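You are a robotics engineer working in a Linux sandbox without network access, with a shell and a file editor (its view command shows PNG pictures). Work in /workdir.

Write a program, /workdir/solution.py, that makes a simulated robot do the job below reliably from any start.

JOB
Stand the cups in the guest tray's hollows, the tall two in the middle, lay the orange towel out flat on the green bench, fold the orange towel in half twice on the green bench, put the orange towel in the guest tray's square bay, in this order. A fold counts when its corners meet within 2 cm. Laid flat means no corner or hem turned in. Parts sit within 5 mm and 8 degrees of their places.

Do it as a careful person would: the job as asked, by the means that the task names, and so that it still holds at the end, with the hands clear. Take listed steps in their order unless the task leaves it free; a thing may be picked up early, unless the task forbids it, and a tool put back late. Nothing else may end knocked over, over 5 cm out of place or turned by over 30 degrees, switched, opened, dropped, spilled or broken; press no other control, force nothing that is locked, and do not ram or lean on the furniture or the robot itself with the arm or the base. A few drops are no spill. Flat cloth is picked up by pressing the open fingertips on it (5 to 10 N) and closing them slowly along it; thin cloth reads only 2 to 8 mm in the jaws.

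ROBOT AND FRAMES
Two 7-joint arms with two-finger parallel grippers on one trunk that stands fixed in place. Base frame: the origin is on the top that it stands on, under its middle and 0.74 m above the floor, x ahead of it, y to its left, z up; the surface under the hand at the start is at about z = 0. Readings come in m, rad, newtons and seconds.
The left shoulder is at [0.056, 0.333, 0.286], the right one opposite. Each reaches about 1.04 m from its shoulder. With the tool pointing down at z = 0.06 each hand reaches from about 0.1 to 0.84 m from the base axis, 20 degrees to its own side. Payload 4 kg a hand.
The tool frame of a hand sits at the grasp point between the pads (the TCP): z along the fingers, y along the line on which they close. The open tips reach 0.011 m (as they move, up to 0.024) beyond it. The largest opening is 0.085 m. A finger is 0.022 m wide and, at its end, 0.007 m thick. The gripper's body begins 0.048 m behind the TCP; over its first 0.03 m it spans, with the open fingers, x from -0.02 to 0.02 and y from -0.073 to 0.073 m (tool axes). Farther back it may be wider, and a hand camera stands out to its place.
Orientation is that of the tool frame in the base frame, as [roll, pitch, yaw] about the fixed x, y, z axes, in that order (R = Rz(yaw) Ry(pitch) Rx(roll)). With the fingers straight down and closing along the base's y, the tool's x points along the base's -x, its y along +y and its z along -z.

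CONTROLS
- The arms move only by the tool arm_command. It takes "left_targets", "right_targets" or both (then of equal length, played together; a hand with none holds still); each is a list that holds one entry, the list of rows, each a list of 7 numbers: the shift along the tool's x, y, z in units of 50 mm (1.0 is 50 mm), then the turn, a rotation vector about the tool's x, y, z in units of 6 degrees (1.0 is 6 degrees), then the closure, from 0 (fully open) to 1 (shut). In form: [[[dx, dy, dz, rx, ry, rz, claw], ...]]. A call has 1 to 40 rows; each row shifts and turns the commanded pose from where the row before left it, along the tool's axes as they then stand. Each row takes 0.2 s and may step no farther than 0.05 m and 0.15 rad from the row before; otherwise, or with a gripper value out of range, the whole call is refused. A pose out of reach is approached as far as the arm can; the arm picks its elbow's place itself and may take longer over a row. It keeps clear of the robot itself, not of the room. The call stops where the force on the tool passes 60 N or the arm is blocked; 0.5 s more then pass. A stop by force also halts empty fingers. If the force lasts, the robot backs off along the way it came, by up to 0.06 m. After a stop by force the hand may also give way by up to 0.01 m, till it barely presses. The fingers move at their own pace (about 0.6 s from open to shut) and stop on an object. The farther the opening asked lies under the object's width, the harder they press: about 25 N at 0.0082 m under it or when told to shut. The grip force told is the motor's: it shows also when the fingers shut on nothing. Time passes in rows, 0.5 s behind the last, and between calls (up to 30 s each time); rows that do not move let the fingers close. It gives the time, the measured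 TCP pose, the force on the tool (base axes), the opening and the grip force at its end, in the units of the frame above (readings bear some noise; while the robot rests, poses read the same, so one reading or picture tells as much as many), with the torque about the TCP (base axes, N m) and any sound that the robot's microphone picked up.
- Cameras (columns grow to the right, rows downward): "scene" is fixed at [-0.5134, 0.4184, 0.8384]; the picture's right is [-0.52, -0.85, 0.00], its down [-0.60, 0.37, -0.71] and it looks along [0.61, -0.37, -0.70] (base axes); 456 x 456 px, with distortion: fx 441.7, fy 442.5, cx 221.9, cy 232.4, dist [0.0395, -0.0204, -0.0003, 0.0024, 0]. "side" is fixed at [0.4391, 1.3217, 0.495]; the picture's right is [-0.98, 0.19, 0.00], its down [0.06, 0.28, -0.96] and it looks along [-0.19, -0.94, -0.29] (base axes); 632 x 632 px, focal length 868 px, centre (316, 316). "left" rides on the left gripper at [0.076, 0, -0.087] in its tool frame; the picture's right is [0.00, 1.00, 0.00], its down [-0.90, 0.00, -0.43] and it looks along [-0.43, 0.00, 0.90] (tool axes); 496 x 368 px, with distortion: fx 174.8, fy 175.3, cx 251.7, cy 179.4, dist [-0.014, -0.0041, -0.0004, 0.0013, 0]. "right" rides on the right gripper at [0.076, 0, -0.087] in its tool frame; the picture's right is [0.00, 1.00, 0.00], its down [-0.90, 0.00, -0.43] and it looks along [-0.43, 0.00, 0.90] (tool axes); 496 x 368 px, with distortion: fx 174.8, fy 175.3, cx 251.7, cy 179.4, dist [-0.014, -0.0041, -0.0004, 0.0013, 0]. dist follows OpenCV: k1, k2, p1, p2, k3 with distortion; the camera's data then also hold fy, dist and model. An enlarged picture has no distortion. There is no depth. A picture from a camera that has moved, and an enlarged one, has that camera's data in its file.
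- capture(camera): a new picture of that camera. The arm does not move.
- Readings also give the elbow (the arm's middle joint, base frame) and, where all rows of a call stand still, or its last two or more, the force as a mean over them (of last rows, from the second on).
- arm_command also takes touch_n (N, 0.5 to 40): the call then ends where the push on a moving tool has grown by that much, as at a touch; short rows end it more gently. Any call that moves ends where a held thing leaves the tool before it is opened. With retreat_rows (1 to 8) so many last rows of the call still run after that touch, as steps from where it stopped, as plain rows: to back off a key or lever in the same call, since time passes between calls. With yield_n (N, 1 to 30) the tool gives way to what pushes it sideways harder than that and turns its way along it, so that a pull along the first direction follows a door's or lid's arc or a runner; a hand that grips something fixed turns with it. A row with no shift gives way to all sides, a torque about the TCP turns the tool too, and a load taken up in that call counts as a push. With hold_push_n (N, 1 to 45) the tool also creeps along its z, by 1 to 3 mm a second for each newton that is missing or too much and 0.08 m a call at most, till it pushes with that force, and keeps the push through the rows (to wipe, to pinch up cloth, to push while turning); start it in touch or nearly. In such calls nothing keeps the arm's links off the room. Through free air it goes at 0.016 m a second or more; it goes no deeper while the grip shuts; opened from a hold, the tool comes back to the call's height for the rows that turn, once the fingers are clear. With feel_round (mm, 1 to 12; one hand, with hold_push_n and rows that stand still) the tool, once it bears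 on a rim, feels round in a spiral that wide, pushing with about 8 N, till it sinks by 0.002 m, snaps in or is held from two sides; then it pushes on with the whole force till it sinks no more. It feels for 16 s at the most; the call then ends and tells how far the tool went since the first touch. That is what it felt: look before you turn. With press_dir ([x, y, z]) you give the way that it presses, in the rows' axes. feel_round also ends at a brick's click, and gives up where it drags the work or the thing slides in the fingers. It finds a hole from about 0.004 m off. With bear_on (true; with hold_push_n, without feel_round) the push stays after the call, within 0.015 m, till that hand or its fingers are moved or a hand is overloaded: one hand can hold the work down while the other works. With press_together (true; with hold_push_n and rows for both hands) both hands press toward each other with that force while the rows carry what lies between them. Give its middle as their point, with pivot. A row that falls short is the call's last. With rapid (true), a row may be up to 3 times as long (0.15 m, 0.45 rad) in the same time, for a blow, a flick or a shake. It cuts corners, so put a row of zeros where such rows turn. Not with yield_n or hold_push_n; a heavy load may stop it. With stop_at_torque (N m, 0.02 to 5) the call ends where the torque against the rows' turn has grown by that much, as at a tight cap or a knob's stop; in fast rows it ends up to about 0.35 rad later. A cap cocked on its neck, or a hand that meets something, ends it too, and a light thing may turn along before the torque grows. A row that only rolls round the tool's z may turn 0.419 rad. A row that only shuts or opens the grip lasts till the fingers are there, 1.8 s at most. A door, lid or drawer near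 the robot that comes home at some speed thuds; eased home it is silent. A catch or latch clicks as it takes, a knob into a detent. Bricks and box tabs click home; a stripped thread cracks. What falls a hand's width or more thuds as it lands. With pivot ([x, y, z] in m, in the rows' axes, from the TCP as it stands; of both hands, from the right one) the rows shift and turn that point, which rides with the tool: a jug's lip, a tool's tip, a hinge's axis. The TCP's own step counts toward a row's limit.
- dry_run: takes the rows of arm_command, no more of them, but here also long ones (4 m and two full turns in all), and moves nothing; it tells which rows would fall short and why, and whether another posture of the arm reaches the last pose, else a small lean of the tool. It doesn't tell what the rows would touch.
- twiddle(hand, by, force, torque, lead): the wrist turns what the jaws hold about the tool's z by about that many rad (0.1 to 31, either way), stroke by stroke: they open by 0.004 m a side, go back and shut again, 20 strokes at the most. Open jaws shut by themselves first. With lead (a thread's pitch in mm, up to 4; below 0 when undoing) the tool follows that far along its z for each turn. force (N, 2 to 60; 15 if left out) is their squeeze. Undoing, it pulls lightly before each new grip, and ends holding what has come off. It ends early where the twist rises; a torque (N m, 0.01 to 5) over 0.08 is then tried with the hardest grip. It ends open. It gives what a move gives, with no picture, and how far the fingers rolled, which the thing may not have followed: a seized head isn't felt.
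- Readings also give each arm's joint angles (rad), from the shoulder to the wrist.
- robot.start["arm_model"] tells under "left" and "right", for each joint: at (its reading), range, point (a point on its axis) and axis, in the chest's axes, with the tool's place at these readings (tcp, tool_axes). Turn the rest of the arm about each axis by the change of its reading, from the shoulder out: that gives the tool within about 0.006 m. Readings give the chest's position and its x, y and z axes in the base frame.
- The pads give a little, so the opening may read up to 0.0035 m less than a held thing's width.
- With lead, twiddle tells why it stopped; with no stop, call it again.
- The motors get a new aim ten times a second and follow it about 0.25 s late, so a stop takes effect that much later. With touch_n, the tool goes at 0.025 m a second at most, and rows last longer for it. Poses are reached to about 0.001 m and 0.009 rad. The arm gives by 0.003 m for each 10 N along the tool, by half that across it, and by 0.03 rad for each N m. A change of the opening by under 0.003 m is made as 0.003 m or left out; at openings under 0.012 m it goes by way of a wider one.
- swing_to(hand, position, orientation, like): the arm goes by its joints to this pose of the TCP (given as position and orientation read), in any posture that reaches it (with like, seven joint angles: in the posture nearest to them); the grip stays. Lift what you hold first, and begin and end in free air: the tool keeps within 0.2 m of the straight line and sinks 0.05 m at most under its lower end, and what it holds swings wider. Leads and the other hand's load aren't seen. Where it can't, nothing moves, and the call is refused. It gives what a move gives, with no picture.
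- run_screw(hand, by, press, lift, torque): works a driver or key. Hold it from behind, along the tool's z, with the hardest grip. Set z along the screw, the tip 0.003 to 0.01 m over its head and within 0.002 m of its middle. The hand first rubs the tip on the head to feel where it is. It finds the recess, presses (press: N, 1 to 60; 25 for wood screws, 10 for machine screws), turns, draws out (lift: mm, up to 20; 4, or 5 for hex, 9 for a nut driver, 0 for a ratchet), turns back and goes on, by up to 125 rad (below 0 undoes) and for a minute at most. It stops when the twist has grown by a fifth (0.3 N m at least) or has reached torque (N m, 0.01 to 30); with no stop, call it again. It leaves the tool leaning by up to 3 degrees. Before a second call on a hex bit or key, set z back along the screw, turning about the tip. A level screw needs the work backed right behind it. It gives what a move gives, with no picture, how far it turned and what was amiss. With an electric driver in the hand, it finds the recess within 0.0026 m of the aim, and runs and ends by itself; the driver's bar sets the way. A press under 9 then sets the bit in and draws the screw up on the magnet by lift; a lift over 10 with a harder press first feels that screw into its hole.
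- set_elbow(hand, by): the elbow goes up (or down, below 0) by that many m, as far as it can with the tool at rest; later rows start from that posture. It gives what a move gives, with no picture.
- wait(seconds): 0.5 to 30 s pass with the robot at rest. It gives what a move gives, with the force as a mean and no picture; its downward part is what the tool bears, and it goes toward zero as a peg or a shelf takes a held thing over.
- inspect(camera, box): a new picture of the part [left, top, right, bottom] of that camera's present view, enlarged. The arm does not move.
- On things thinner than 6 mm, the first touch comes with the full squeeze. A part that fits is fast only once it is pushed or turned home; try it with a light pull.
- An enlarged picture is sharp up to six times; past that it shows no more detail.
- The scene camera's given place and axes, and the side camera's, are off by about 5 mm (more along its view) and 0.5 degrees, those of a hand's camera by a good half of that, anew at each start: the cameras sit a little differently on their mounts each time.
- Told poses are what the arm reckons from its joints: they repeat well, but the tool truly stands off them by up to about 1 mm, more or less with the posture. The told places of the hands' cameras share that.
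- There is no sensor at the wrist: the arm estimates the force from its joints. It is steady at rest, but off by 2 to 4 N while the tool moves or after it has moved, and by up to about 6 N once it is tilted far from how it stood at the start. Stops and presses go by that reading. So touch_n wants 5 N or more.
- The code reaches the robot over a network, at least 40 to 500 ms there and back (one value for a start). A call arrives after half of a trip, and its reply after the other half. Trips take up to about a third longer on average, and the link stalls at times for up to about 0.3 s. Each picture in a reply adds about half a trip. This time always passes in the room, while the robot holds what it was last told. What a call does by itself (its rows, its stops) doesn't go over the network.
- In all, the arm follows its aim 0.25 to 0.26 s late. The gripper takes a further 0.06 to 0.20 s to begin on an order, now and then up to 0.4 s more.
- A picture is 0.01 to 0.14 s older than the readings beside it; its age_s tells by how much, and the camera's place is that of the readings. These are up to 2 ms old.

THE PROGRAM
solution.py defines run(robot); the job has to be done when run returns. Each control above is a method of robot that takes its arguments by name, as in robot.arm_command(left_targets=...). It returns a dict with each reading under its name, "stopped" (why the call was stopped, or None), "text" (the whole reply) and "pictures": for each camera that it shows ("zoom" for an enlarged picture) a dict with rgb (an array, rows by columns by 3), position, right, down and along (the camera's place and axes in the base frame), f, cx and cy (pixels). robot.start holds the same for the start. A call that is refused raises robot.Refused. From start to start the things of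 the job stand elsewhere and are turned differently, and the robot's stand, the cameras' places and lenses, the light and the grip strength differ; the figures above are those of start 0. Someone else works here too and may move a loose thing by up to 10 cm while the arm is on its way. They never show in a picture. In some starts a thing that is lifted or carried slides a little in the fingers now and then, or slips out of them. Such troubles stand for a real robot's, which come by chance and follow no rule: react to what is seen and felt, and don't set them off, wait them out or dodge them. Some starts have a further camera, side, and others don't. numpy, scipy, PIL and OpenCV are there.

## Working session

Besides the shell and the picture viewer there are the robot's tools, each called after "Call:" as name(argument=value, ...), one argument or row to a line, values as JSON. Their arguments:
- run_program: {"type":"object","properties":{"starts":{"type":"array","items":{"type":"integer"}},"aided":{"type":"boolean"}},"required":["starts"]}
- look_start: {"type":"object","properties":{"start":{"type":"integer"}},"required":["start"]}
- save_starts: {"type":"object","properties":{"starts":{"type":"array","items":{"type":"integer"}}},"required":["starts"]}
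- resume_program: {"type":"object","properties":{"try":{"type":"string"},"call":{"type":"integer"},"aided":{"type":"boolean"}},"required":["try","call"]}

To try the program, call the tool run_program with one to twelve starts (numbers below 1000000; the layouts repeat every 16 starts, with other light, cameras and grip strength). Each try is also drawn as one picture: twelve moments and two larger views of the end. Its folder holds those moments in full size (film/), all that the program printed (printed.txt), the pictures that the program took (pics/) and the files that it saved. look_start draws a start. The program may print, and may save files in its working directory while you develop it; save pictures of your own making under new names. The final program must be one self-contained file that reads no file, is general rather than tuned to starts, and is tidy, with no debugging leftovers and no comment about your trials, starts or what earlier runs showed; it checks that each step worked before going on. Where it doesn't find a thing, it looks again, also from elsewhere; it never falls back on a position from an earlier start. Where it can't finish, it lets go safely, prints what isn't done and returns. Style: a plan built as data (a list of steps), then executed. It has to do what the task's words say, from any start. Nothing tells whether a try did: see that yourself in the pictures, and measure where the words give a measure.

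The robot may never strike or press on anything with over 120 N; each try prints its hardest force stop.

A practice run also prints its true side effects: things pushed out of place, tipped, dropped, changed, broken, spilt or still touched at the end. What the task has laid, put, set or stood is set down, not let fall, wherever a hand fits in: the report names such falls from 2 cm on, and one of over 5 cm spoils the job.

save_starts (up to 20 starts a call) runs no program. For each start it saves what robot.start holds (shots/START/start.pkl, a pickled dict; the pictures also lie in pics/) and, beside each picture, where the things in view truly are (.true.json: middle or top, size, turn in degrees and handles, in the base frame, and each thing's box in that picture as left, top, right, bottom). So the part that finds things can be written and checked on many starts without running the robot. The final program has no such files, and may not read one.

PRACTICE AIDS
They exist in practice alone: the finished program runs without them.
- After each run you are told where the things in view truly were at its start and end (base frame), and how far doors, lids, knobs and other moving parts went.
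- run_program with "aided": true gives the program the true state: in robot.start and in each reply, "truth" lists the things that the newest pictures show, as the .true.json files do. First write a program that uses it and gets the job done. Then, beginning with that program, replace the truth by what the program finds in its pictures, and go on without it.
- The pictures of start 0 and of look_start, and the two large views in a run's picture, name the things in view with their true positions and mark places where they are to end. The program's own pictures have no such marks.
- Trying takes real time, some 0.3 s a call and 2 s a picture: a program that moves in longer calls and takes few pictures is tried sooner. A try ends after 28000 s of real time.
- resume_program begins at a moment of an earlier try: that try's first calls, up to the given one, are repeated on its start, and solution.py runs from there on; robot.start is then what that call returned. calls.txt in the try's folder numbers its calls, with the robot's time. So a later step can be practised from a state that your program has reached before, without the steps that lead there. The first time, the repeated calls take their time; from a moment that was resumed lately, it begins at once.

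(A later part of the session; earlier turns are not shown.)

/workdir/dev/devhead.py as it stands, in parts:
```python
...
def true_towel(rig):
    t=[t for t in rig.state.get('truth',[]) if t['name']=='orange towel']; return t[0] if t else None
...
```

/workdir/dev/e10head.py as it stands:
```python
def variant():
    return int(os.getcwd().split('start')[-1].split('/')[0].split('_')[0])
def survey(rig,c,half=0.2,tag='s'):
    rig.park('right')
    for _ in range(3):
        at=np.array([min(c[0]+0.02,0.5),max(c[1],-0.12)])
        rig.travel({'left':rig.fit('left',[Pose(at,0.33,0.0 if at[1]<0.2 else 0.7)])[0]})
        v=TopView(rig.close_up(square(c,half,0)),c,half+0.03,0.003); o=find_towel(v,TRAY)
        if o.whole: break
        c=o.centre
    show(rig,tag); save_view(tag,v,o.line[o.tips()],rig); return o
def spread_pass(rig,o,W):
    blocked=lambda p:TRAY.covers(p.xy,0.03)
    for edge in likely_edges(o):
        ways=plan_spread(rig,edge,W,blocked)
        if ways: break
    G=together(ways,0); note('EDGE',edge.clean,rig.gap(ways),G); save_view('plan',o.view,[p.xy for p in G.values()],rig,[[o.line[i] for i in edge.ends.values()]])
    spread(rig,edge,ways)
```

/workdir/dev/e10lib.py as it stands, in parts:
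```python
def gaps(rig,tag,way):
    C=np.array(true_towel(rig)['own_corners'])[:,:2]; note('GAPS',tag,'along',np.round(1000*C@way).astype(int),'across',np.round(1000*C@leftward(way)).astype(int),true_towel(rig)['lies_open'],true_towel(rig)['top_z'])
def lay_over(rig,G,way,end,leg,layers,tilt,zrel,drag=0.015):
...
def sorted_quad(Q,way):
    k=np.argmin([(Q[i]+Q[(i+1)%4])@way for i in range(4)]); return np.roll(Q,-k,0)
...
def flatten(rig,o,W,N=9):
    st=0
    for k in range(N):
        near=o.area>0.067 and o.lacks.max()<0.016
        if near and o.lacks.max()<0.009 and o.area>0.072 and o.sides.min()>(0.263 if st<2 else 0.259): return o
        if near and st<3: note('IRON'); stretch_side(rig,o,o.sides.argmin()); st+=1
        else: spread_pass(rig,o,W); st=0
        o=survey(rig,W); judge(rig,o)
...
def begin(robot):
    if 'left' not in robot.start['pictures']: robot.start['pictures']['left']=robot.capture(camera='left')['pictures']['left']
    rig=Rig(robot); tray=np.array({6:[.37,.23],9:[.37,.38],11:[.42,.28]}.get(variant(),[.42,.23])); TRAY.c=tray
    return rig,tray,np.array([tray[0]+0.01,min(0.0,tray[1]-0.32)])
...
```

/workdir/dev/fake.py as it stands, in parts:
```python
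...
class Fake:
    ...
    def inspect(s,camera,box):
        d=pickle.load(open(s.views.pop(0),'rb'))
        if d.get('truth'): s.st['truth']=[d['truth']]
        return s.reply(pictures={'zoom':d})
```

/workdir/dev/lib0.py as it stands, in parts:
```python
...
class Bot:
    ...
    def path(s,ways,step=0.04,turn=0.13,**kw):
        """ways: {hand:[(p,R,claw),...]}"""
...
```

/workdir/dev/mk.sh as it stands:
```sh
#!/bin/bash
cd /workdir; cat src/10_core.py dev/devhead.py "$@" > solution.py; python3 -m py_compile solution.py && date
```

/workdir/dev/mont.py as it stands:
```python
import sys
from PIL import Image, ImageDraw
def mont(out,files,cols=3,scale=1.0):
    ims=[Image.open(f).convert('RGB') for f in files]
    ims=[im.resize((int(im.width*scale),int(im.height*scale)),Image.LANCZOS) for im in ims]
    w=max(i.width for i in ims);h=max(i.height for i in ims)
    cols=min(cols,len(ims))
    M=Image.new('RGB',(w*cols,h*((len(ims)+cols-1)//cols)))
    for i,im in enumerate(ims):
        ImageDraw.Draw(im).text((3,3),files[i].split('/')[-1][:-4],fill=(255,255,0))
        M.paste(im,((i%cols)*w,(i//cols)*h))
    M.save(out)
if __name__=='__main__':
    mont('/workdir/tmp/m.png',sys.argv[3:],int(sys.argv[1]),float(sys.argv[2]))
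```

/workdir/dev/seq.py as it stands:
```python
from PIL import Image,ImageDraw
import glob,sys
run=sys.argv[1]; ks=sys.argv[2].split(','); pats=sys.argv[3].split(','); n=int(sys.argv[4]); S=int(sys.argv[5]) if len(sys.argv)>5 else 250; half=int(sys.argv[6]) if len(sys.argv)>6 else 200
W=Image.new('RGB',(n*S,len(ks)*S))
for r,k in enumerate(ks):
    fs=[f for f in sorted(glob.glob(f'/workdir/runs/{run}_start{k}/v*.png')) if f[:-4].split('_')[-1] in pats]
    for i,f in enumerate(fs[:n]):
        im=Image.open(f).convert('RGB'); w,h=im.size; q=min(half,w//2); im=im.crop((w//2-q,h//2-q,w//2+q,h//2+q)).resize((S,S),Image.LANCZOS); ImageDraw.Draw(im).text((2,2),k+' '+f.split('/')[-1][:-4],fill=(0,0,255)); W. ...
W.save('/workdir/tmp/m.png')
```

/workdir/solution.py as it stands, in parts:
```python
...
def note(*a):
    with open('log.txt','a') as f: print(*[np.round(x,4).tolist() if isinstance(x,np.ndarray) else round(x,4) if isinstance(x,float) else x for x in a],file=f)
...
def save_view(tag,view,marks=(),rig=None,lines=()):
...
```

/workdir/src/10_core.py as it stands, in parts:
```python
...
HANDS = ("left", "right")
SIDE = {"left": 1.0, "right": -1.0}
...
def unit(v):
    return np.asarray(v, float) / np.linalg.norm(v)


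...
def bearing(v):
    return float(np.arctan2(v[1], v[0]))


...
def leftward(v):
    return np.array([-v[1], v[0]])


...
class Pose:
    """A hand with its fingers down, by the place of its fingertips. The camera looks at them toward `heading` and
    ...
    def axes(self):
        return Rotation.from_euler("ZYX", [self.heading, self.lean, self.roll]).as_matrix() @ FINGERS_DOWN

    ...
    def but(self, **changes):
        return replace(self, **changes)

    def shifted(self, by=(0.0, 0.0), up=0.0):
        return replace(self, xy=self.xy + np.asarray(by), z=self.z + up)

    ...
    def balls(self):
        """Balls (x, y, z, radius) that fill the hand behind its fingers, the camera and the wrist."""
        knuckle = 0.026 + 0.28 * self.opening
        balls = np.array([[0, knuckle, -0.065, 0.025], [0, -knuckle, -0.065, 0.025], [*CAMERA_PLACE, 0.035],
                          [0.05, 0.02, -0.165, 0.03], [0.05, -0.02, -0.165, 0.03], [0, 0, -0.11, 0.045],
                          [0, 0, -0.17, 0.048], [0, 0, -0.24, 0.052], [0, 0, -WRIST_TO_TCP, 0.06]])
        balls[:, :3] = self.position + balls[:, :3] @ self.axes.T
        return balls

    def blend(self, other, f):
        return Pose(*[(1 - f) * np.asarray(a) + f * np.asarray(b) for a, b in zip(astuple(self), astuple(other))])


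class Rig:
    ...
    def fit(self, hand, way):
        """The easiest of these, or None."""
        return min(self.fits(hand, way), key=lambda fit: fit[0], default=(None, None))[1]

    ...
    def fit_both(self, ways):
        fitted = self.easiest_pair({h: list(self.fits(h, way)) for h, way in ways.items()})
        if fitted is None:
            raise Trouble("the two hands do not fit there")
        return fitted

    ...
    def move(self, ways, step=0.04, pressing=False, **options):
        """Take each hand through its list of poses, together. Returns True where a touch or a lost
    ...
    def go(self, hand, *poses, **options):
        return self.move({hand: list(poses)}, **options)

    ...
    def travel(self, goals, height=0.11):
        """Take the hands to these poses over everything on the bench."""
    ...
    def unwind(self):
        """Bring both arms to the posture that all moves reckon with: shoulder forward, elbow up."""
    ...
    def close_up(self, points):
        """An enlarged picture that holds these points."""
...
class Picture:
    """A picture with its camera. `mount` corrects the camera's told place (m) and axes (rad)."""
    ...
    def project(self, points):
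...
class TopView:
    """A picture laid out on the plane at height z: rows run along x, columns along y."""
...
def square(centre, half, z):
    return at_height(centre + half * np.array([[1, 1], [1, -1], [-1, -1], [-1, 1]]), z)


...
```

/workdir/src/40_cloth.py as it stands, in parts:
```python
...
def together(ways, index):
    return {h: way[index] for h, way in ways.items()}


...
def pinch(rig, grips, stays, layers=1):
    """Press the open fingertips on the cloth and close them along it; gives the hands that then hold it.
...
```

```bash
cd /workdir; python3 dev/sum9.py 015 | sed 's/ w0[^ ]* g[^ ]*//g; s/!!.*t [0-9.]* arm/!!/; s/F\[[^]]*\] //g; s/BAY.*//' | cut -c1-400; python3 dev/seq.py 015 1,2,4,5,8,9 fold2,bay 2 300 130; python3 - <<'EOF'
from PIL import Image
im=Image.open('/workdir/tmp/m.png'); W=Image.new('RGB',(1800,600))
for r in range(6):
    for c in range(2): W.paste(im.crop((300*c,300*r,300*c+300,300*r+300)),(300*r,300*c))
W.save('/workdir/tmp/m.png')
EOF
```

```text
0: H2.7/0.0 A193(L47,c15,0.26) H2.0/0.8 A197(L48,c16,0.27) H4.3/0.0 A194(L4,c23,0.26) H4.3/2.0 A581(L214,c23,0.78) H2.3/2.3 A729(L261,c11,0.97) iron A73(L259,c11,0.97) iron A74(L261,c11,0.98) iron A739(L262,c10,0.97) H2.3/2.3 A731(L261,c10,0.97) !! | l [0.4504,-0.0901,0.341] ez0.62 q[0.8,0.7,-0.2,0.8,0.1,1.7,2.3] | r [0.3803,-0.4798,0.2306] ez0.70 q[-0.4,0.2,0.1,1.9,-0.0,1.0,2.9]  
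1: H3.0/1.9 A629(L214,c3,0.82) H2.2/2.2 A752(L268,c4,0.98) 
    VAR 1 0.06 0 0.014 0.085 0 H2.2/2.2 hang=43 laid=21 opened=21 left=21 1=21(z16) H4.1/10.0 hang=37 laid=27 opened=27 left=27 2=27(z30) H5.2 hang=31 laid=52 bay=40(z31) 
2: H2.8/2.0 A637(L213,c14,0.82) H2.4/2.4 A761(L271,c3,0.98) 
    VAR 2 0.045 0.6 0.012 0.085 0 H2.0/2.0 hang=33 laid=8 opened=9 left=9 1=9(z17) H2.8/4.3 hang=44 !!<run_path>.Trouble: an arm did not get to its pose :: ] ez0.62 q[0.8,0.7,-0.0,2.5,-0.7,-0.6,-1.7]  {'right hand out of reach, approached as far as the arm can': 'row 10 (row 10: joint 4 at its end (1 is at the shoulder); short by 0.006 m and 0.017 rad)'}
3: H4.0/1.2 A59(L218,c11,0.78) H2.4/2.4 A742(L264,c5,0.98) 
    VAR 3 0.06 0.6 0.014 0.085 0 H2.0/2.0 hang=14 laid=10 opened=10 left=10 1=10(z16) H3.2/8.4 hang=67 !!<run_path>.Trouble: an arm did not get to its pose :: 4] ez0.62 q[1.0,0.7,0.3,2.5,-0.5,-0.5,-2.0]  {'right hand out of reach, approached as far as the arm can': 'row 10 (row 10: joint 4 at its end (1 is at the shoulder); short by 0.007 m and 0.017 rad)'}
4: H3.2/2.9 A609(L229,c12,0.79) H2.9/2.4 A746(L266,c7,1.0) 
    VAR 4 0.045 0 0.012 0.065 0 H1.9/2.4 hang=30 laid=7 opened=7 left=7 1=7(z17) H3.2/4.0 hang=38 laid=37 opened=38 left=37 2=37(z27) H4.3 hang=150 laid=134 bay=143(z46) 
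5: H3.2/2.1 A603(L210,c5,0.8) H2.7/2.3 A743(L266,c5,0.99) 
    VAR 5 0.06 0 0.014 0.065 0 H2.3/2.3 hang=34 laid=24 opened=24 left=24 1=24(z17) H3.6/4.4 hang=69 laid=52 opened=52 left=46 2=46(z31) H4.0 hang=158 laid=161 bay=161(z42) 
6: H3.6/2.4 A597(L214,c17,0.81) H2.4/2.4 A733(L264,c4,0.98) 
    VAR 6 0.045 0.6 0.012 0.065 0 H2.4/2.4 hang=30 laid=8 opened=8 left=8 1=8(z14) H4.4/4.4 hang=30 !!<run_path>.Trouble: an arm did not get to its pose :: 708] ez0.65 q[1.1,0.5,0.4,2.5,-0.4,-0.3,-2.0]  {'right hand out of reach, approached as far as the arm can': 'row 9 (row 9: joint 4 at its end (1 is at the shoulder); short by 0.017 m and 0.052 rad)'}
7: H2.8/1.6 A547(L193,c10,0.72) H2.0/2.4 A748(L267,c7,0.96) 
    VAR 7 0.06 0.6 0.014 0.065 0 H2.4/2.4 hang=32 laid=12 opened=12 left=12 1=12(z18) H4.0/9.6 hang=54 !!<run_path>.Trouble: an arm did not get to its pose :: ] ez0.62 q[1.0,0.6,0.3,2.5,-0.5,-0.5,-2.0]  {'right hand out of reach, approached as far as the arm can': 'row 10 (row 10: joint 4 at its end (1 is at the shoulder); short by 0.007 m and 0.017 rad)'}
8: H2.3/3.1 A608(L198,c7,0.82) H2.3/2.3 A732(L264,c6,0.97) 
    VAR 8 0.045 0 0.012 0.085 1 H2.3/2.3 hang=23 laid=9 opened=9 left=9 1=9(z18) H3.9/10.1 hang=73 laid=54 opened=58 left=57 2=57(z29) H5.1 hang=51 laid=51 bay=55(z36) 
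9: H3.6/2.3 A592(L219,c9,0.79) H2.3/2.3 A742(L265,c5,0.98) 
    VAR 9 0.06 0 0.014 0.085 1 H2.3/2.3 hang=22 laid=8 opened=8 left=8 1=8(z16) H4.0/9.2 hang=55 laid=47 opened=47 left=47 2=47(z27) H5.9 hang=52 laid=67 bay=77(z40) 
10: H3.5/2.5 A562(L202,c7,0.76) H2.5/2.5 A738(L263,c6,0.97) 
    VAR 10 0.045 0.6 0.012 0.085 1 H2.5/2.5 hang=33 laid=9 opened=9 left=9 1=9(z18) H4.5/2.5 hang=99 !!<run_path>.Trouble: an arm did not get to its pose :: ] ez0.62 q[0.8,0.6,-0.0,2.5,-0.6,-0.6,-1.7]  {'right hand out of reach, approached as far as the arm can': 'row 10 (row 10: joint 4 at its end (1 is at the shoulder); short by 0.008 m and 0.017 rad)'}
11: H2.9/2.0 A599(L216,c3,0.78) H2.3/2.3 A761(L270,c4,0.98) 
    VAR 11 0.06 0.6 0.014 0.085 1 H2.3/2.0 hang=25 laid=11 opened=10 left=10 1=10(z16) H4.4/8.1 hang=55 laid=29 opened=29 left=29 2=29(z32) H4.8 !!<run_path>.Trouble: an arm did not get to its pose :: 07] ez0.69 q[0.4,0.3,1.1,1.9,-0.3,1.1,-0.9]  {'left hand out of reach, approached as far as the arm can': 'row 11 (row 11: joint 6, 7 at its end (1 is at the shoulder); short by 0.013 m and 0.0 rad)'
```

View /workdir/tmp/m.png

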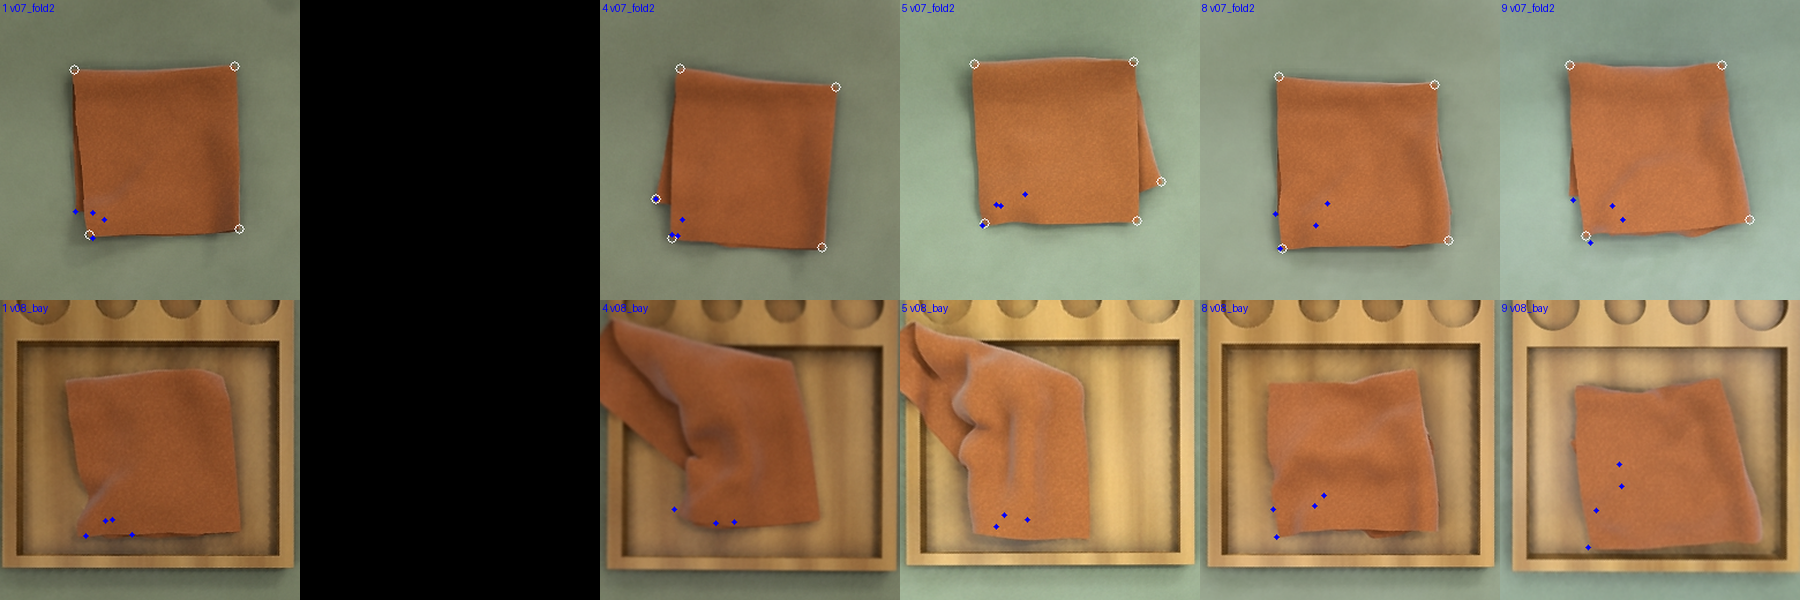

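```bash
cd /workdir && for k in 1 5 8 9; do echo "== $k"; awk '/^VAR/{f=1} f' runs/015_start$k/log.txt | grep "^GAPS \(hang\|laid\|1\|2\)\|^TOWEL pinched" | head -8 | cut -c1-170; done; for k in 0 1 2 3 4 5 6 7 8 9 10 11; do echo -n "$k:$(ls shots/$k/pics | grep -c side.png) "; done; grep -n inspect runs/015_start9/calls.txt runs/015_start4/calls.txt| cut -c1-60; python3 dev/mont.py 6 0.6 shots/{0,3,4,8,9,10}/pics/*scene.png  shots/{0,3,4,8,9,10}/pics/*side.png 2>/dev/null || python3 dev/mont.py 6 0.6 shots/{0,3,4,8,9,10}/pics/*scene.png
```

```text
== 1
TOWEL pinched [[0.298, 0.029, 0.001], [0.299, -0.21, 0.001], [0.571, -0.209, 0.006], [0.568, 0.023, 0.011]] 0.87 0.037
GAPS hang along [-169, -172, -191, -149] across [-296, -302, -568, -560] 0.11 0.147
GAPS laid along [-147, -155, -150, -136] across [-294, -300, -572, -556] 0.48 0.025
GAPS 1 along [-147, -155, -150, -136] across [-294, -300, -572, -556] 0.51 0.016
TOWEL pinched [[0.314, -0.149, 0.001], [0.321, -0.154, 0.002], [0.541, -0.151, 0.011], [0.527, -0.139, 0.001]] 0.4 0.048
GAPS hang along [-489, -496, -526, -505] across [115, 129, 117, 104] 0.07 0.146
GAPS laid along [-490, -490, -513, -496] across [116, 131, 116, 105] 0.23 0.039
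GAPS 2 along [-490, -490, -512, -496] across [116, 131, 115, 105] 0.26 0.03
== 5
TOWEL pinched [[0.298, 0.028, 0.001], [0.295, -0.208, 0.001], [0.569, -0.212, 0.001], [0.565, 0.021, 0.013]] 0.87 0.036
GAPS hang along [-168, -171, -185, -152] across [-297, -300, -569, -561] 0.1 0.147
GAPS laid along [-144, -152, -151, -133] across [-295, -299, -573, -557] 0.48 0.025
GAPS 1 along [-144, -152, -151, -133] across [-295, -299, -573, -557] 0.5 0.017
TOWEL pinched [[0.316, -0.141, 0.001], [0.32, -0.144, 0.003], [0.533, -0.162, 0.001], [0.519, -0.144, 0.001]] 0.38 0.049
GAPS hang along [-472, -492, -528, -506] across [97, 122, 137, 119] 0.09 0.145
GAPS laid along [-471, -481, -502, -484] across [96, 122, 138, 119] 0.24 0.039
GAPS 2 along [-472, -481, -500, -482] across [96, 121, 132, 117] 0.27 0.031
== 8
TOWEL pinched [[0.296, 0.029, 0.001], [0.293, -0.207, 0.001], [0.566, -0.216, 0.006], [0.568, 0.018, 0.001]] 0.86 0.037
GAPS hang along [-167, -170, -177, -155] across [-295, -302, -572, -566] 0.11 0.147
GAPS laid along [-140, -145, -146, -140] across [-294, -301, -574, -570] 0.48 0.025
GAPS 1 along [-140, -145, -146, -140] across [-294, -301, -574, -570] 0.5 0.018
TOWEL pinched [[0.313, -0.145, 0.001], [0.32, -0.147, 0.003], [0.548, -0.165, 0.009], [0.545, -0.161, 0.001]] 0.42 0.041
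GAPS hang along [-485, -511, -543, -498] across [82, 123, 127, 93] 0.1 0.145
GAPS laid along [-482, -493, -519, -499] across [82, 126, 122, 92] 0.25 0.032
GAPS 2 along [-482, -493, -523, -501] across [82, 126, 121, 91] 0.28 0.029
== 9
TOWEL pinched [[0.248, 0.121, 0.001], [0.248, -0.114, 0.001], [0.519, -0.116, 0.01], [0.523, 0.116, 0.001]] 0.87 0.038
GAPS hang along [-84, -86, -94, -72] across [-241, -247, -517, -516] 0.1 0.147
GAPS laid along [-58, -65, -63, -60] across [-240, -244, -517, -517] 0.48 0.025
GAPS 1 along [-58, -65, -63, -60] across [-240, -244, -517, -517] 0.51 0.016
TOWEL pinched [[0.266, -0.06, 0.001], [0.27, -0.062, 0.003], [0.491, -0.059, 0.011], [0.492, -0.053, 0.002]] 0.39 0.049
GAPS hang along [-431, -444, -485, -442] across [25, 49, 37, 14] 0.1 0.146
GAPS laid along [-429, -425, -462, -441] across [21, 55, 38, 11] 0.24 0.039
GAPS 2 along [-429, -425, -461, -441] across [21, 55, 39, 11] 0.27 0.027
0:1 1:1 2:1 3:1 4:1 5:1 6:1 7:1 8:1 9:1 10:1 11:1 runs/015_start9/calls.txt:3:3 10.5 s inspect
runs/015_start9/calls.txt:14:14 42.0 s inspect
runs/015_start9/calls.txt:25:25 76.5 s inspect
runs/015_start9/calls.txt:36:36 106.2 s inspect
runs/015_start9/calls.txt:50:50 150.9 s inspect
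runs/015_start9/calls.txt:58:58 173.8 s inspect
runs/015_start4/calls.txt:4:4 8.8 s inspect
runs/015_start4/calls.txt:15:15 36.4 s inspect
runs/015_start4/calls.txt:25:25 61.7 s inspect
runs/015_start4/calls.txt:36:36 94.3 s inspect
runs/015_start4/calls.txt:49:49 131.9 s inspect
runs/015_start4/calls.txt:57:57 156.5 s inspect
```

```bash
cd /workdir && cat >> dev/e10lib.py <<'EOF'
SHOTS=[0]; CAMS={}
def peek(rig,tag,c,half=0.13,cams=('side','scene')):
    for cam in cams:
        if cam not in CAMS: CAMS[cam]=Picture(pickle.load(open(f'/workdir/shots/{variant()}/start.pkl','rb'))['pictures'][cam])
        P=CAMS[cam]; c=np.array(c,float); u=P.project(c); r=half*P.focal[0]/((c-P.position)@P.axes[:,2]); n=P.rgb.shape[0]
        box=[int(np.clip(v,0,n)) for v in (u[0]-r,u[1]-0.75*r,u[0]+r,u[1]+0.75*r)]
        d=rig.robot.inspect(camera=cam,box=box)['pictures']['zoom']; im=cv2.resize(np.asarray(d['rgb'])[...,::-1],(400,300),interpolation=cv2.INTER_AREA); t=true_towel(rig)
        if t:
            for i,p in enumerate(Picture(d).project(np.array(t['own_corners']))*[400/d['rgb'].shape[1],300/d['rgb'].shape[0]]): cv2.putText(im,str(i),(int(p[0])-3,int(p[1])+3),0,0.35,(255,0,0),1)
        cv2.imwrite(f'p{cam}_{SHOTS[0]:02d}_{tag}.png',im)
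    SHOTS[0]+=1
EOF
cat > dev/e13.py <<'EOF'
def main(robot):
    rig,tray,W=begin(robot); o=survey(rig,W,0.18); Q=o.quad
    a,b,c,d=sorted_quad(Q,Y); m={'right':(a+b)/2,'left':(c+d)/2}; e=unit(m['left']-m['right']); way=leftward(e)
    G=together(rig.fit_both({h:[Pose(m[h]-SIDE[h]*e*0.017,0.0,bearing(-SIDE[h]*e),0.05,-0.07)] for h in HANDS}),0)
    C=[*W,0.06]
    pinch(rig,G,{h:np.zeros(2) for h in G},2); peek(rig,'pinched',C,0.16)
    at=lambda s,z:{h:[g.shifted(way*s).but(z=z,opening=0.0)] for h,g in G.items()}
    for tag,s,z in [('up',-0.04,0.08),('hang',-0.1,0.127),('touch',-0.06,0.105),('drag',-0.01,0.085),('drag2',0.04,0.045),('laid',0.09,0.014)]:
        rig.move(at(s,z),step=0.02); gaps(rig,tag,way); peek(rig,tag,C,0.16)
EOF
dev/mk.sh src/30_outline.py src/40_cloth.py src/45_spread.py dev/e10head.py dev/e10lib.py dev/e13.py
```

```text
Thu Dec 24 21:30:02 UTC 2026
```

Call:
resume_program(
  try="015_start9",
  call=36,
  aided=true,
)

```text
start 9: the program ran to its end; ended at 148 s after 30 calls; force stops 0; side effects: guest towel is still touched; picture: runs/016_start9/film.png
truly, at the start (base frame, m): low tasting cup middle [0.191, 0.261, 0.014], turned -74.0 degrees; tall aroma cup middle [0.0, 0.462, 0.025], turned 96.0 degrees; tall aroma cup middle [0.106, 0.231, 0.025], turned -10.0 degrees; low tasting cup middle [0.168, 0.39, 0.014], turned 50.0 degrees; orange towel middle [0.414, -0.021, 0.017], its own corners [[0.418, 0.065, 0.002], [0.388, -0.004, 0.001], [0.332, -0.101, 0.004], [0.522, 0.005, 0.018]], 23% lying open; green bench top [0.295, -0.045, 0.0], turned -90.0 degrees; guest tray's square bay top [0.402, 0.38, 0.006], turned -90.0 degrees; red tape gun middle [0.204, 0.702, 0.029], turned 5.0 degrees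; guest tray middle [0.37, 0.38, 0.009], turned -90.0 degrees; leaflet middle [0.554, 0.925, 0.133], turned -90.0 degrees
truly, at the end (base frame, m): low tasting cup middle [0.191, 0.261, 0.014], turned -74.0 degrees; tall aroma cup middle [0.0, 0.462, 0.025], turned 96.0 degrees; tall aroma cup middle [0.106, 0.231, 0.025], turned -10.0 degrees; low tasting cup middle [0.168, 0.39, 0.014], turned 50.0 degrees; orange towel middle [0.342, -0.004, 0.007], its own corners [[0.425, -0.053, 0.001], [0.399, -0.069, 0.001], [0.398, -0.074, 0.014], [0.402, -0.068, 0.006]], 24% lying open; green bench top [0.295, -0.045, 0.0], turned -90.0 degrees; guest tray's square bay top [0.402, 0.38, 0.006], turned -90.0 degrees; guest tray middle [0.37, 0.38, 0.009], turned -90.0 degrees; folded teal t-shirt middle [0.29, -0.456, 0.01], turned -91.0 degrees; folded teal t-shirt middle [0.28, -0.46, 0.031], turned -89.0 degrees
```

```bash
cd /workdir; grep -v "^  t" runs/016_start9/log.txt | cut -c1-150; python3 dev/mont.py 4 1 runs/016_start9/pside*.png runs/016_start9/v01*.png runs/016_start9/pscene*.png
```

```text
TOWEL s [[0.239, -0.062, 0.001], [0.243, -0.069, 0.002], [0.516, -0.072, 0.01], [0.516, -0.069, 0.002]] 0.51 0.016
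HELD [0.0036, 0.0036]
TOWEL pinched [[0.25, -0.054, 0.001], [0.271, -0.067, 0.001], [0.485, -0.07, 0.011], [0.487, -0.063, 0.002]] 0.42 0.044
GAPS up along [-334, -357, -489, -488] across [48, 59, 55, 49] 0.28 0.099
GAPS hang along [-451, -467, -516, -497] across [38, 51, 57, 49] 0.12 0.145
GAPS touch along [-451, -463, -487, -485] across [39, 52, 58, 51] 0.13 0.124
GAPS drag along [-443, -443, -449, -451] across [39, 52, 59, 52] 0.15 0.103
GAPS drag2 along [-442, -432, -434, -438] across [39, 53, 59, 52] 0.2 0.063
GAPS laid along [-427, -401, -400, -404] across [39, 56, 61, 55] 0.24 0.032
```

View /workdir/tmp/m.png

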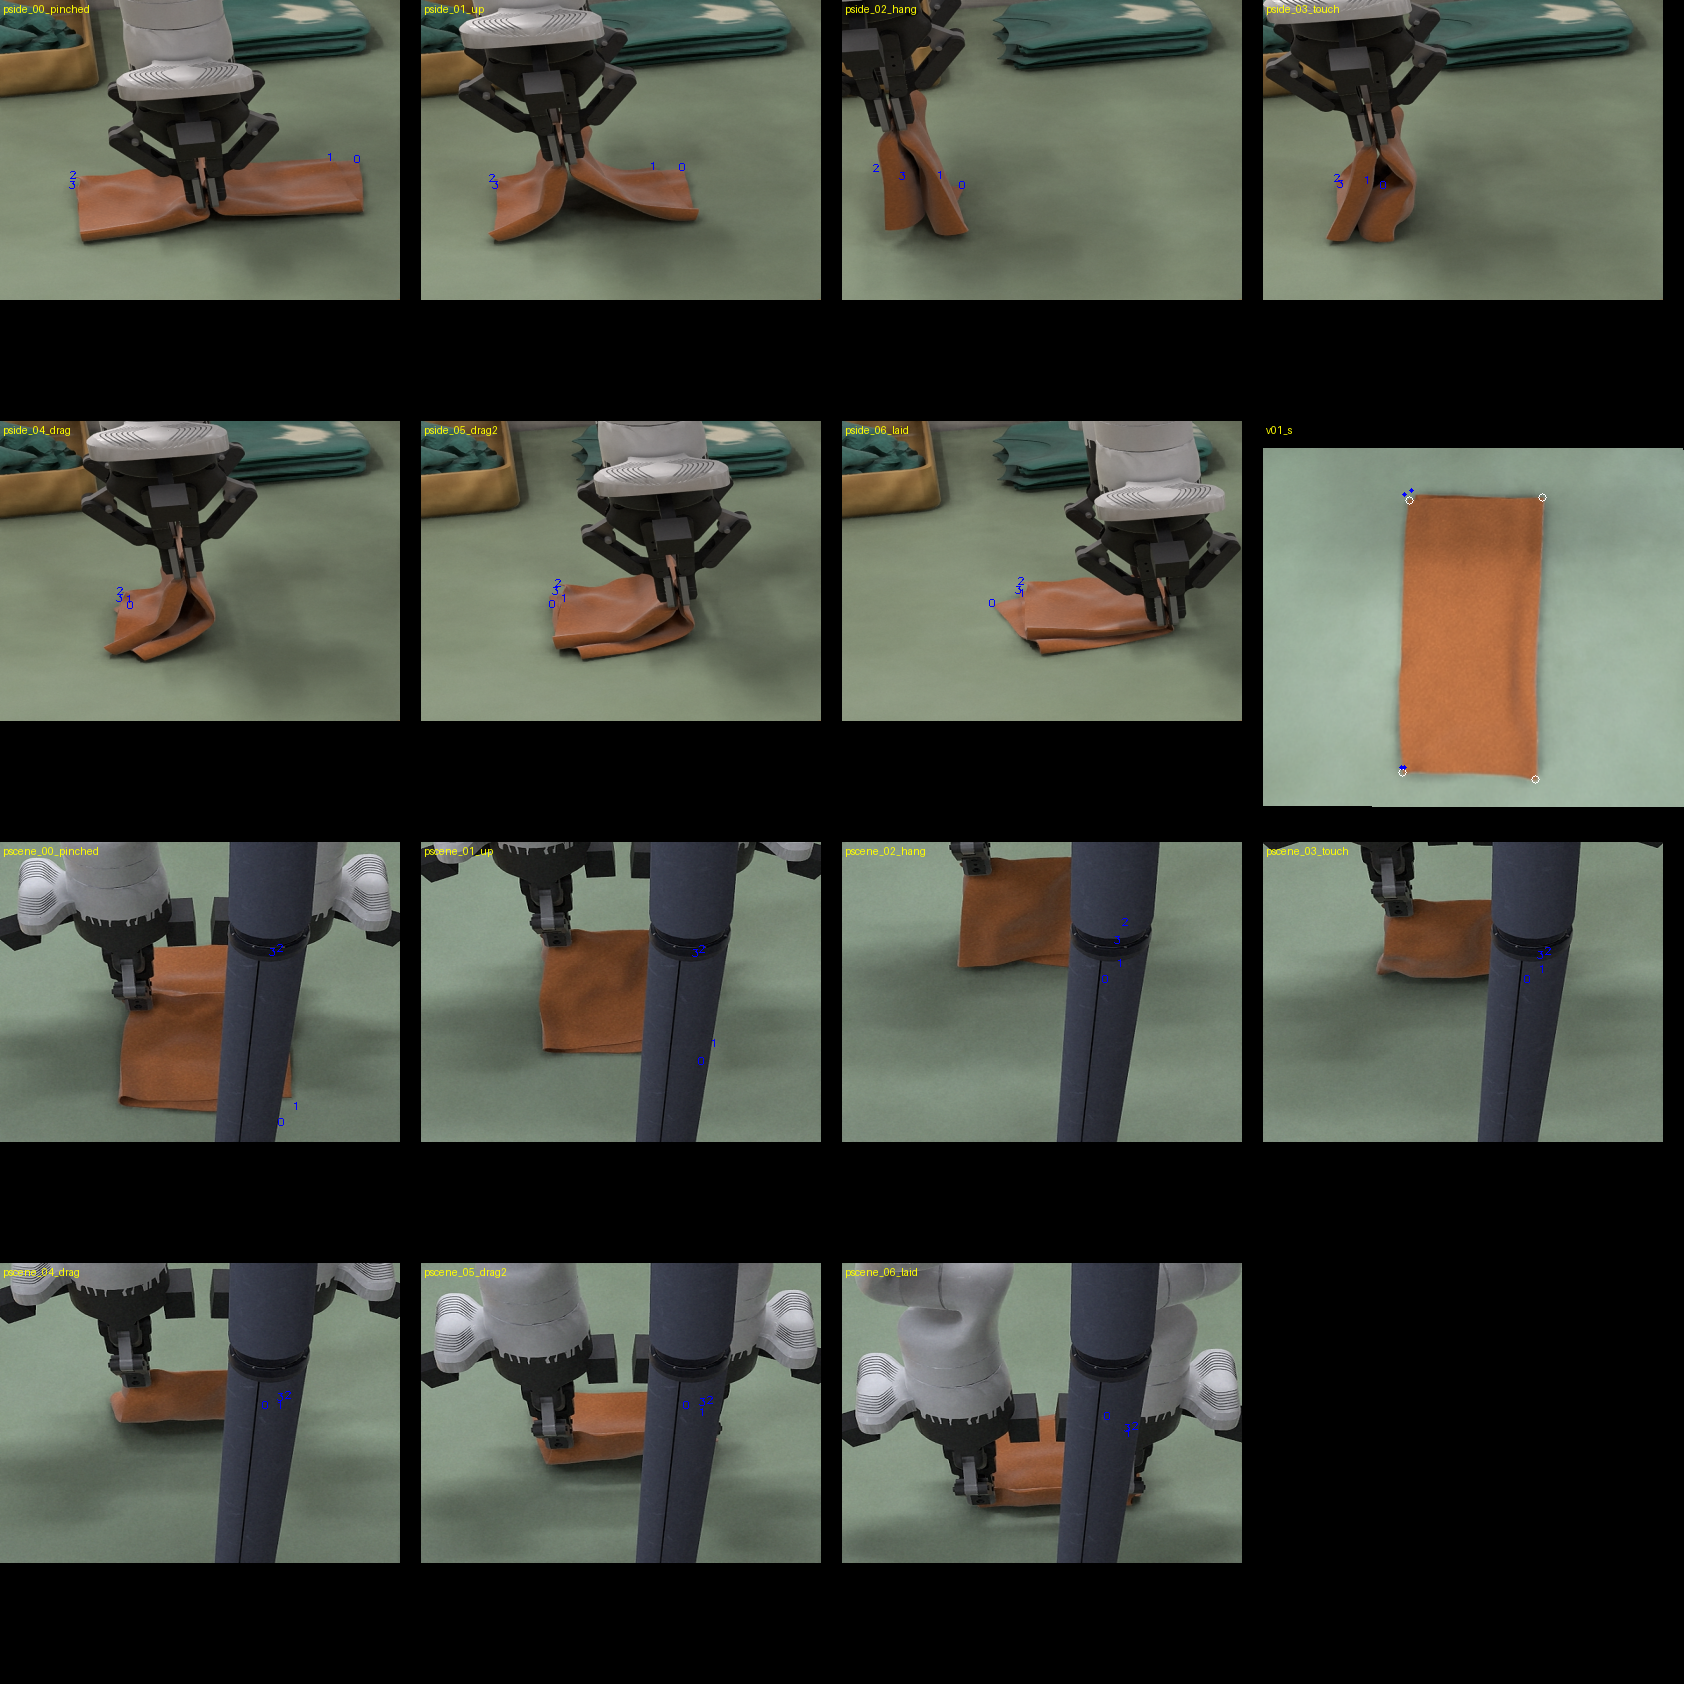

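```bash
cd /workdir && cat > dev/slip.py <<'EOF'
import sys,re,ast,glob,numpy as np
for run in sys.argv[1:]:
  for d in sorted(glob.glob(f'/workdir/runs/{run}_start*'),key=lambda d:int(d.split('start')[1])):
    L=open(d+'/log.txt').read().split('\n'); C=lambda l:np.array(ast.literal_eval(re.search(r'\[\[.*\]\]',l)[0]))
    i=[k for k,l in enumerate(L) if l.startswith('TOWEL fold1')]
    if not i: continue
    A=C(L[i[0]]); nx=[l for l in L[i[0]:] if l.startswith('TOWEL pinched')]; f2=[l for l in L[i[0]:] if l.startswith('TOWEL fold2')]
    if not nx: continue
    B=C(nx[0]); ax=np.argmax(np.ptp(A[:,:2],axis=0)); o=np.argsort(A[:,ax]); o=[*sorted(o[:2],key=lambda k:A[k,2]),*sorted(o[2:],key=lambda k:A[k,2])]
    out=f"{run}_{d.split('start')[1]} {[l for l in L if l.startswith('VAR')][0][4:]} | along {np.round(1e3*(B-A)[o,ax]).astype(int)} across {np.round(1e3*(B-A)[o,1-ax]).astype(int)}"
    if f2: F=C(f2[0]); F=F-F.mean(0); out+=f" | final along {np.round(1e3*F[o,ax]).astype(int)} across {np.round(1e3*F[o,1-ax]).astype(int)}"
    print(out)
EOF
python3 dev/slip.py 010 011 015
```

```text
010_0 0 0 0.006 0 | along [ 33  34 -26 -31] across [-1  1  2  5] | final along [-18 -21  16  25] across [ -6 -11   7   9]
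010_4 4 0 0.006 1 | along [ 32  33 -28 -30] across [6 6 4 3] | final along [-5  3 -5  7] across [ 4  1  4 -9]
010_5 5 0 0.018 1 | along [ 26  30 -32 -33] across [ 2  2 -1  0] | final along [-14   8  -6  11] across [11 -4  2 -9]
010_13 13 0 0.018 0 | along [ 22  26 -37 -38] across [ 3  3 -5 -5] | final along [-16  14  -1   4] across [ 5 -5  3 -3]
011_2 2 0.06 0.5 0.016 0 0 | along [ 37  39 -33 -34] across [-14 -12  -7  -6] | final along [-9 -7 -1 17] across [-9 -3 16 -3]
011_3 3 0.06 0.78 0.012 0.02 0 | along [ 18  33 -35 -38] across [ -4  -6 -12 -12] | final along [-25   4   3  18] across [  9  -7   7 -10]
011_5 5 0.075 0.78 0.012 0 1 | along [ 46  49 -34 -35] across [-21 -18  -4  -2] | final along [-8 -1 -1 10] across [-1 -4 -3  8]
011_11 11 0.06 0.78 0.012 0.02 2 | along [ 17  31 -36 -38] across [ -6  -5 -11 -11] | final along [-24  -4   5  25] across [-1  4  7 -8]
015_1 1 0.06 0 0.014 0.085 0 | along [ 23  24 -26 -28] across [ 4  7  8 11] | final along [-7 -8 -1 15] across [  1 -14  11   1]
015_2 2 0.045 0.6 0.012 0.085 0 | along [ 30  29 -18 -20] across [-14  -8  -2  -1]
015_3 3 0.06 0.6 0.014 0.085 0 | along [ 28  27 -23 -27] across [-2  2 42 36]
015_4 4 0.045 0 0.012 0.065 0 | along [ 21  27 -18 -22] across [ 4  3 -2 -2] | final along [ -2 -20  12  11] across [  9 -14   5   0]
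015_5 5 0.06 0 0.014 0.065 0 | along [ 24  25 -35 -36] across [10 15  2  2] | final along [-11  -3  -2  16] across [ 21  -4   0 -16]
015_6 6 0.045 0.6 0.012 0.065 0 | along [ 24  28 -18 -20] across [-7 -5 -1  0]
015_7 7 0.06 0.6 0.014 0.065 0 | along [ 26  22 -18 -22] across [ 7  7 16 16]
015_8 8 0.045 0 0.012 0.085 1 | along [ 24  24 -19 -20] across [6 9 0 2] | final along [-17  -8   2  22] across [ 24 -21  14 -17]
015_9 9 0.06 0 0.014 0.085 1 | along [ 27  27 -24 -25] across [ 2  7 16 13] | final along [-10 -15   2  22] across [ 11 -23  20  -8]
015_10 10 0.045 0.6 0.012 0.085 1 | along [ 16  15 -17 -21] across [4 8 2 0]
015_11 11 0.06 0.6 0.014 0.085 1 | along [ 23  26 -20 -26] across [ 5  6 11  8] | final along [ -6 -12  10   8] across [  4 -12   8   1]
```

```bash
cd /workdir && sed -i 's/\[0.05, 0.02, -0.165, 0.03\], \[0.05, -0.02, -0.165, 0.03\], /[0.05, 0.02, -0.145, 0.03], [0.05, -0.02, -0.145, 0.03], [-0.038, 0, -0.115, 0.022],\n                          /' src/10_core.py && cat > dev/e14lib.py <<'EOF'
def let_fall(rig,hands,way,wipe,o=0.03):
    S={h:rig.pose[h] for h in hands}; E={h:S[h].shifted(way*0.003).but(opening=o) for h in hands}
    rig.move({h:[S[h].blend(E[h],0.5),E[h],E[h]] for h in hands}); gaps(rig,'opened',way)
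    rig.move({h:[E[h].shifted(way*wipe,0.004),E[h].shifted(way*wipe).but(z=0.06),E[h].shifted(way*wipe).but(z=0.11)] for h in hands},step=0.015)
def lay_over(rig,G,way,end,layers,zrel,wipe):
    mid=np.mean([g.xy for g in G.values()],axis=0); ways={}
    for h,g in G.items():
        top=0.137-g.opening/2; e=g.but(xy=g.xy-mid+end,opening=0.0)
        ways[h]=[g,g.but(z=0.08,opening=0.0).blend(e.shifted(-way*0.2).but(z=0.08),0.3)]+[e.shifted(-way*s).but(z=z) for s,z in ((0.2,top+0.012),(0.17,top-0.004),(0.12,top-0.018),(0.06,0.45*top),(0.02,zrel+0.008),(0,zrel))]
    ways=rig.fit_both(ways) if len(G)==2 else {h:rig.fit(h,w) for h,w in ways.items()}
    pinch(rig,together(ways,0),{h:np.zeros(2) for h in G},layers)
    rig.move({h:w[1:3] for h,w in ways.items()},step=0.025); gaps(rig,'hang',way)
    rig.move({h:w[3:] for h,w in ways.items()},step=0.02); gaps(rig,'laid',way)
    let_fall(rig,G,way,wipe)
def fold1(rig,Q,W):
    a,b,c,d=sorted_quad(Q,Y); m={'right':(a+b)/2,'left':(c+d)/2}; e=unit(m['left']-m['right']); way=-leftward(e)
    G={h:Pose(m[h]-SIDE[h]*e*0.02,0.0,bearing(-SIDE[h]*e),0.036) for h in HANDS}
    lay_over(rig,G,way,W+way*0.065,1,0.012,0.035); o=survey(rig,W,0.18,'fold1'); gaps(rig,'1',way); return o
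def fold2(rig,Q,W,w2,wipe,toward_spine=0.005):
    a,b,c,d=sorted_quad(Q,X); m1,m2=(a+b)/2,(c+d)/2; e=unit(m2-m1); way=leftward(e)
    lay_over(rig,{'left':Pose((m1+m2)/2+e*toward_spine,0.0,bearing(e),w2)},way,W+way*0.06+[0.02,0],2,0.014,wipe); o=survey(rig,W,0.14,'fold2'); gaps(rig,'2',way); return o
def carry(rig,Q,bay,depth,wipe=0.02):
    a,b,c,d=sorted_quad(Q,-Y); inw=leftward(unit(b-a)); out=unit(Q.mean(0)-(a+b)/2); way=Y; w=depth+0.012
    g=Pose((a+b)/2+inw*(depth-w/2),0.0,bearing(-inw)-np.pi/2,w); e=Pose(bay+way*(0.069-depth*0.6),0.0,0.0,0.0); s=g.shifted(inw*w/2).but(opening=0.0)
    P=rig.fit('left',[g,s.shifted(way*0.02).but(z=0.045),e.shifted(-way*0.2).but(z=0.055),e.shifted(-way*0.08).but(z=0.05),e.shifted(-way*0.02).but(z=0.027),e.but(z=0.021)])
    pinch(rig,{'left':P[0]},{'left':inw},4); gaps(rig,'pinched',way)
    rig.go('left',*P[1:3],step=0.02); gaps(rig,'hang',way)
    rig.go('left',*P[3:],step=0.02); gaps(rig,'laid',way)
    let_fall(rig,['left'],way,wipe,0.026); gaps(rig,'bay',way); note('BAY',np.array(true_towel(rig)['centre'][:2])-bay)
    rig.travel({'left':rig.fit('left',[Pose(bay,0.25,0.7)])[0]}); save_view('bay',TopView(rig.close_up(square(bay,0.14,0)),bay,0.16,0.008),(),rig)
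EOF
cat > dev/e14.py <<'EOF'
def main(robot):
    rig,tray,W=begin(robot); K=variant(); rig.unwind()
    o=flatten(rig,survey(rig,np.array(true_towel(rig)['centre'][:2]),0.16),W); Q=o.quad
    w2=[0.055,0.075][K%2]; wipe=[0.035,0.0][(K//2)%2]; depth=[0.03,0.04,0.05][(K//4)%3]; note('VAR',K,w2,wipe,depth)
    C=np.array(true_towel(rig)['own_corners'])[:,:2]; off=C.mean(0)-Q.mean(0); note('OFF',off)
    o=fold1(rig,Q+off,W); o=fold2(rig,o.quad+off,W,w2,wipe); note('QUAD',o.quad); carry(rig,o.quad+off,tray+[0.032,0],depth)
EOF
sed -i 's/if near and o.lacks.max()<0.009 and/if near and o.lacks.max()<(0.009 if st<2 else 0.012) and/' dev/e10lib.py
cat > dev/fk2.py <<'EOF'
import sys,os; sys.path[:0]=['/workdir','/workdir/dev']
import solution,fake,glob,pickle
os.makedirs('/workdir/tmp/fk_start5',exist_ok=True); os.chdir('/workdir/tmp/fk_start5'); open('log.txt','w')
R='/workdir/runs/'
v=[R+'012_start5/v01_s.pkl',R+'012_start5/v03_s.pkl']+sorted(glob.glob(R+'013_start5/v*_s.pkl'))[:3]+[glob.glob(R+f'011_start5/v*{t}.pkl')[0] for t in('fold1','fold2','bay')]
r=fake.Fake(5,v); r.start['truth']=r.st['truth']=[pickle.load(open(v[0],'rb'))['truth']]
solution.run(r); os.system("grep -v '^  t\\|^TOWEL\\|^GAPS\\|^HELD\\|^EDGE\\|^AREA\\|^IRON' log.txt | cut -c1-200")
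EOF
dev/mk.sh src/30_outline.py src/40_cloth.py src/45_spread.py dev/e10head.py dev/e10lib.py dev/e14lib.py dev/e14.py; python3 dev/fk2.py; grep "^  t" tmp/fk_start5/log.txt | tail -24 | sed 's/ F\[[^]]*\]//g; s/ g[^|]*,\([^,]*\)\]/ j7 \1/g' | cut -c1-130
```

```text
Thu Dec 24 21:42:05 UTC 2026
SPAN 0.2069
VAR 5 0.075 0.035 0.04
OFF [-0.0013, 0.0029]
QUAD [[0.3683, -0.1534], [0.5029, -0.1469], [0.5059, -0.0171], [0.3707, -0.008]]
BAY [-0.011, -0.314]
  t 109.4 arm | l [0.4324,0.0329,0.0213] w0.036 j7 0.9 | r [0.4281,-0.1984,0.0213] w0.036 j7  -0.1283, [0.0562, 0.3338
  t 111.9 arm | l [0.4324,0.0329,0.0447] w0.009 j7 0.9 | r [0.4281,-0.1984,0.0447] w0.009 j7  -0.1283, [0.0562, 0.3338
  t 114.0 arm | l [0.2972,0.0282,0.1548] w0.009 j7 0.7 | r [0.2928,-0.2032,0.1548] w0.009 j7  -0.1283, [0.0562, 0.3338
  t 117.3 arm | l [0.4972,0.0245,0.0358] w0.009 j7 1.0 | r [0.4928,-0.2069,0.0358] w0.009 j7  -0.1283, [0.0562, 0.3338
  t 118.4 arm | l [0.5002,0.0244,0.0352] w0.03 j7 1.0 | r [0.4958,-0.207,0.0352] w0.03 j7  -0.1283, [0.0562, 0.3338
  t 120.9 arm | l [0.5352,0.0238,0.1332] w0.03 j7 1.0 | r [0.5308,-0.2076,0.1332] w0.03 j7  -0.1283, [0.0562, 0.3338
  t 123.8 arm | l [0.5352,0.0238,0.1332] w0.03 j7 1.0 | r [0.38,-0.48,0.231] w0.085 j7  -0.1283, [0.0562, 0.3338
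  t 127.9 arm | l [0.45,-0.09,0.341] w0.085 j7 2.3 | r [0.38,-0.48,0.231] w0.085 j7  -0.1283, [0.0562, 0.3338
  t 130.4 arm | l [0.4525,-0.0774,0.115] w0.075 j7 2.3 | r [0.38,-0.48,0.231] w0.085 j7  -0.1283, [0.0562, 0.3338
  t 131.7 arm | l [0.4525,-0.0774,0.0147] w0.075 j7 2.3 | r [0.38,-0.48,0.231] w0.085 j7  -0.1283, [0.0562, 0.3338
  t 134.2 arm | l [0.4525,-0.0774,0.0459] w0.009 j7 2.3 | r [0.38,-0.48,0.231] w0.085 j7  -0.1283, [0.0562, 0.3338
  t 136.3 arm | l [0.4562,-0.2299,0.1353] w0.009 j7 2.1 | r [0.38,-0.48,0.231] w0.085 j7  -0.1283, [0.0562, 0.3338
  t 139.6 arm | l [0.4473,-0.0301,0.0378] w0.009 j7 2.3 | r [0.38,-0.48,0.231] w0.085 j7  -0.1283, [0.0562, 0.3338
  t 140.7 arm | l [0.4472,-0.0271,0.0372] w0.03 j7 2.4 | r [0.38,-0.48,0.231] w0.085 j7  -0.1283, [0.0562, 0.3338
  t 143.2 arm | l [0.4457,0.0079,0.1332] w0.03 j7 2.4 | r [0.38,-0.48,0.231] w0.085 j7  -0.1283, [0.0562, 0.3338
  t 145.7 arm | l [0.45,-0.09,0.341] w0.085 j7 2.3 | r [0.38,-0.48,0.231] w0.085 j7  -0.1283, [0.0562, 0.3338
  t 152.2 arm | l [0.436,-0.0236,0.1209] w0.052000000000000005 j7 -0.7 | r [0.38,-0.48,0.231] w0.085 j7  -0.1283, [0.0562, 0.3338
  t 153.5 arm | l [0.436,-0.0236,0.023] w0.052000000000000005 j7 -0.7 | r [0.38,-0.48,0.231] w0.085 j7  -0.1283, [0.0562, 0.3338
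  t 156.0 arm | l [0.4343,-0.0495,0.0483] w0.009 j7 -0.7 | r [0.38,-0.48,0.231] w0.085 j7  -0.1283, [0.0562, 0.3338
  t 158.1 arm | l [0.452,0.075,0.0788] w0.009 j7 -0.6 | r [0.38,-0.48,0.231] w0.085 j7  -0.1283, [0.0562, 0.3338
  t 161.2 arm | l [0.452,0.275,0.0448] w0.009 j7 -0.1 | r [0.38,-0.48,0.231] w0.085 j7  -0.1283, [0.0562, 0.3338
  t 162.3 arm | l [0.452,0.278,0.0444] w0.026000000000000002 j7 -0.1 | r [0.38,-0.48,0.231] w0.085 j7  -0.1283, [0.0562, 0.3338
  t 164.6 arm | l [0.452,0.298,0.1334] w0.026000000000000002 j7 -0.1 | r [0.38,-0.48,0.231] w0.085 j7  -0.1283, [0.0562, 0.3338
  t 167.1 arm | l [0.452,0.23,0.261] w0.085 j7 -0.9 | r [0.38,-0.48,0.231] w0.085 j7  -0.1283, [0.0562, 0.3338
```

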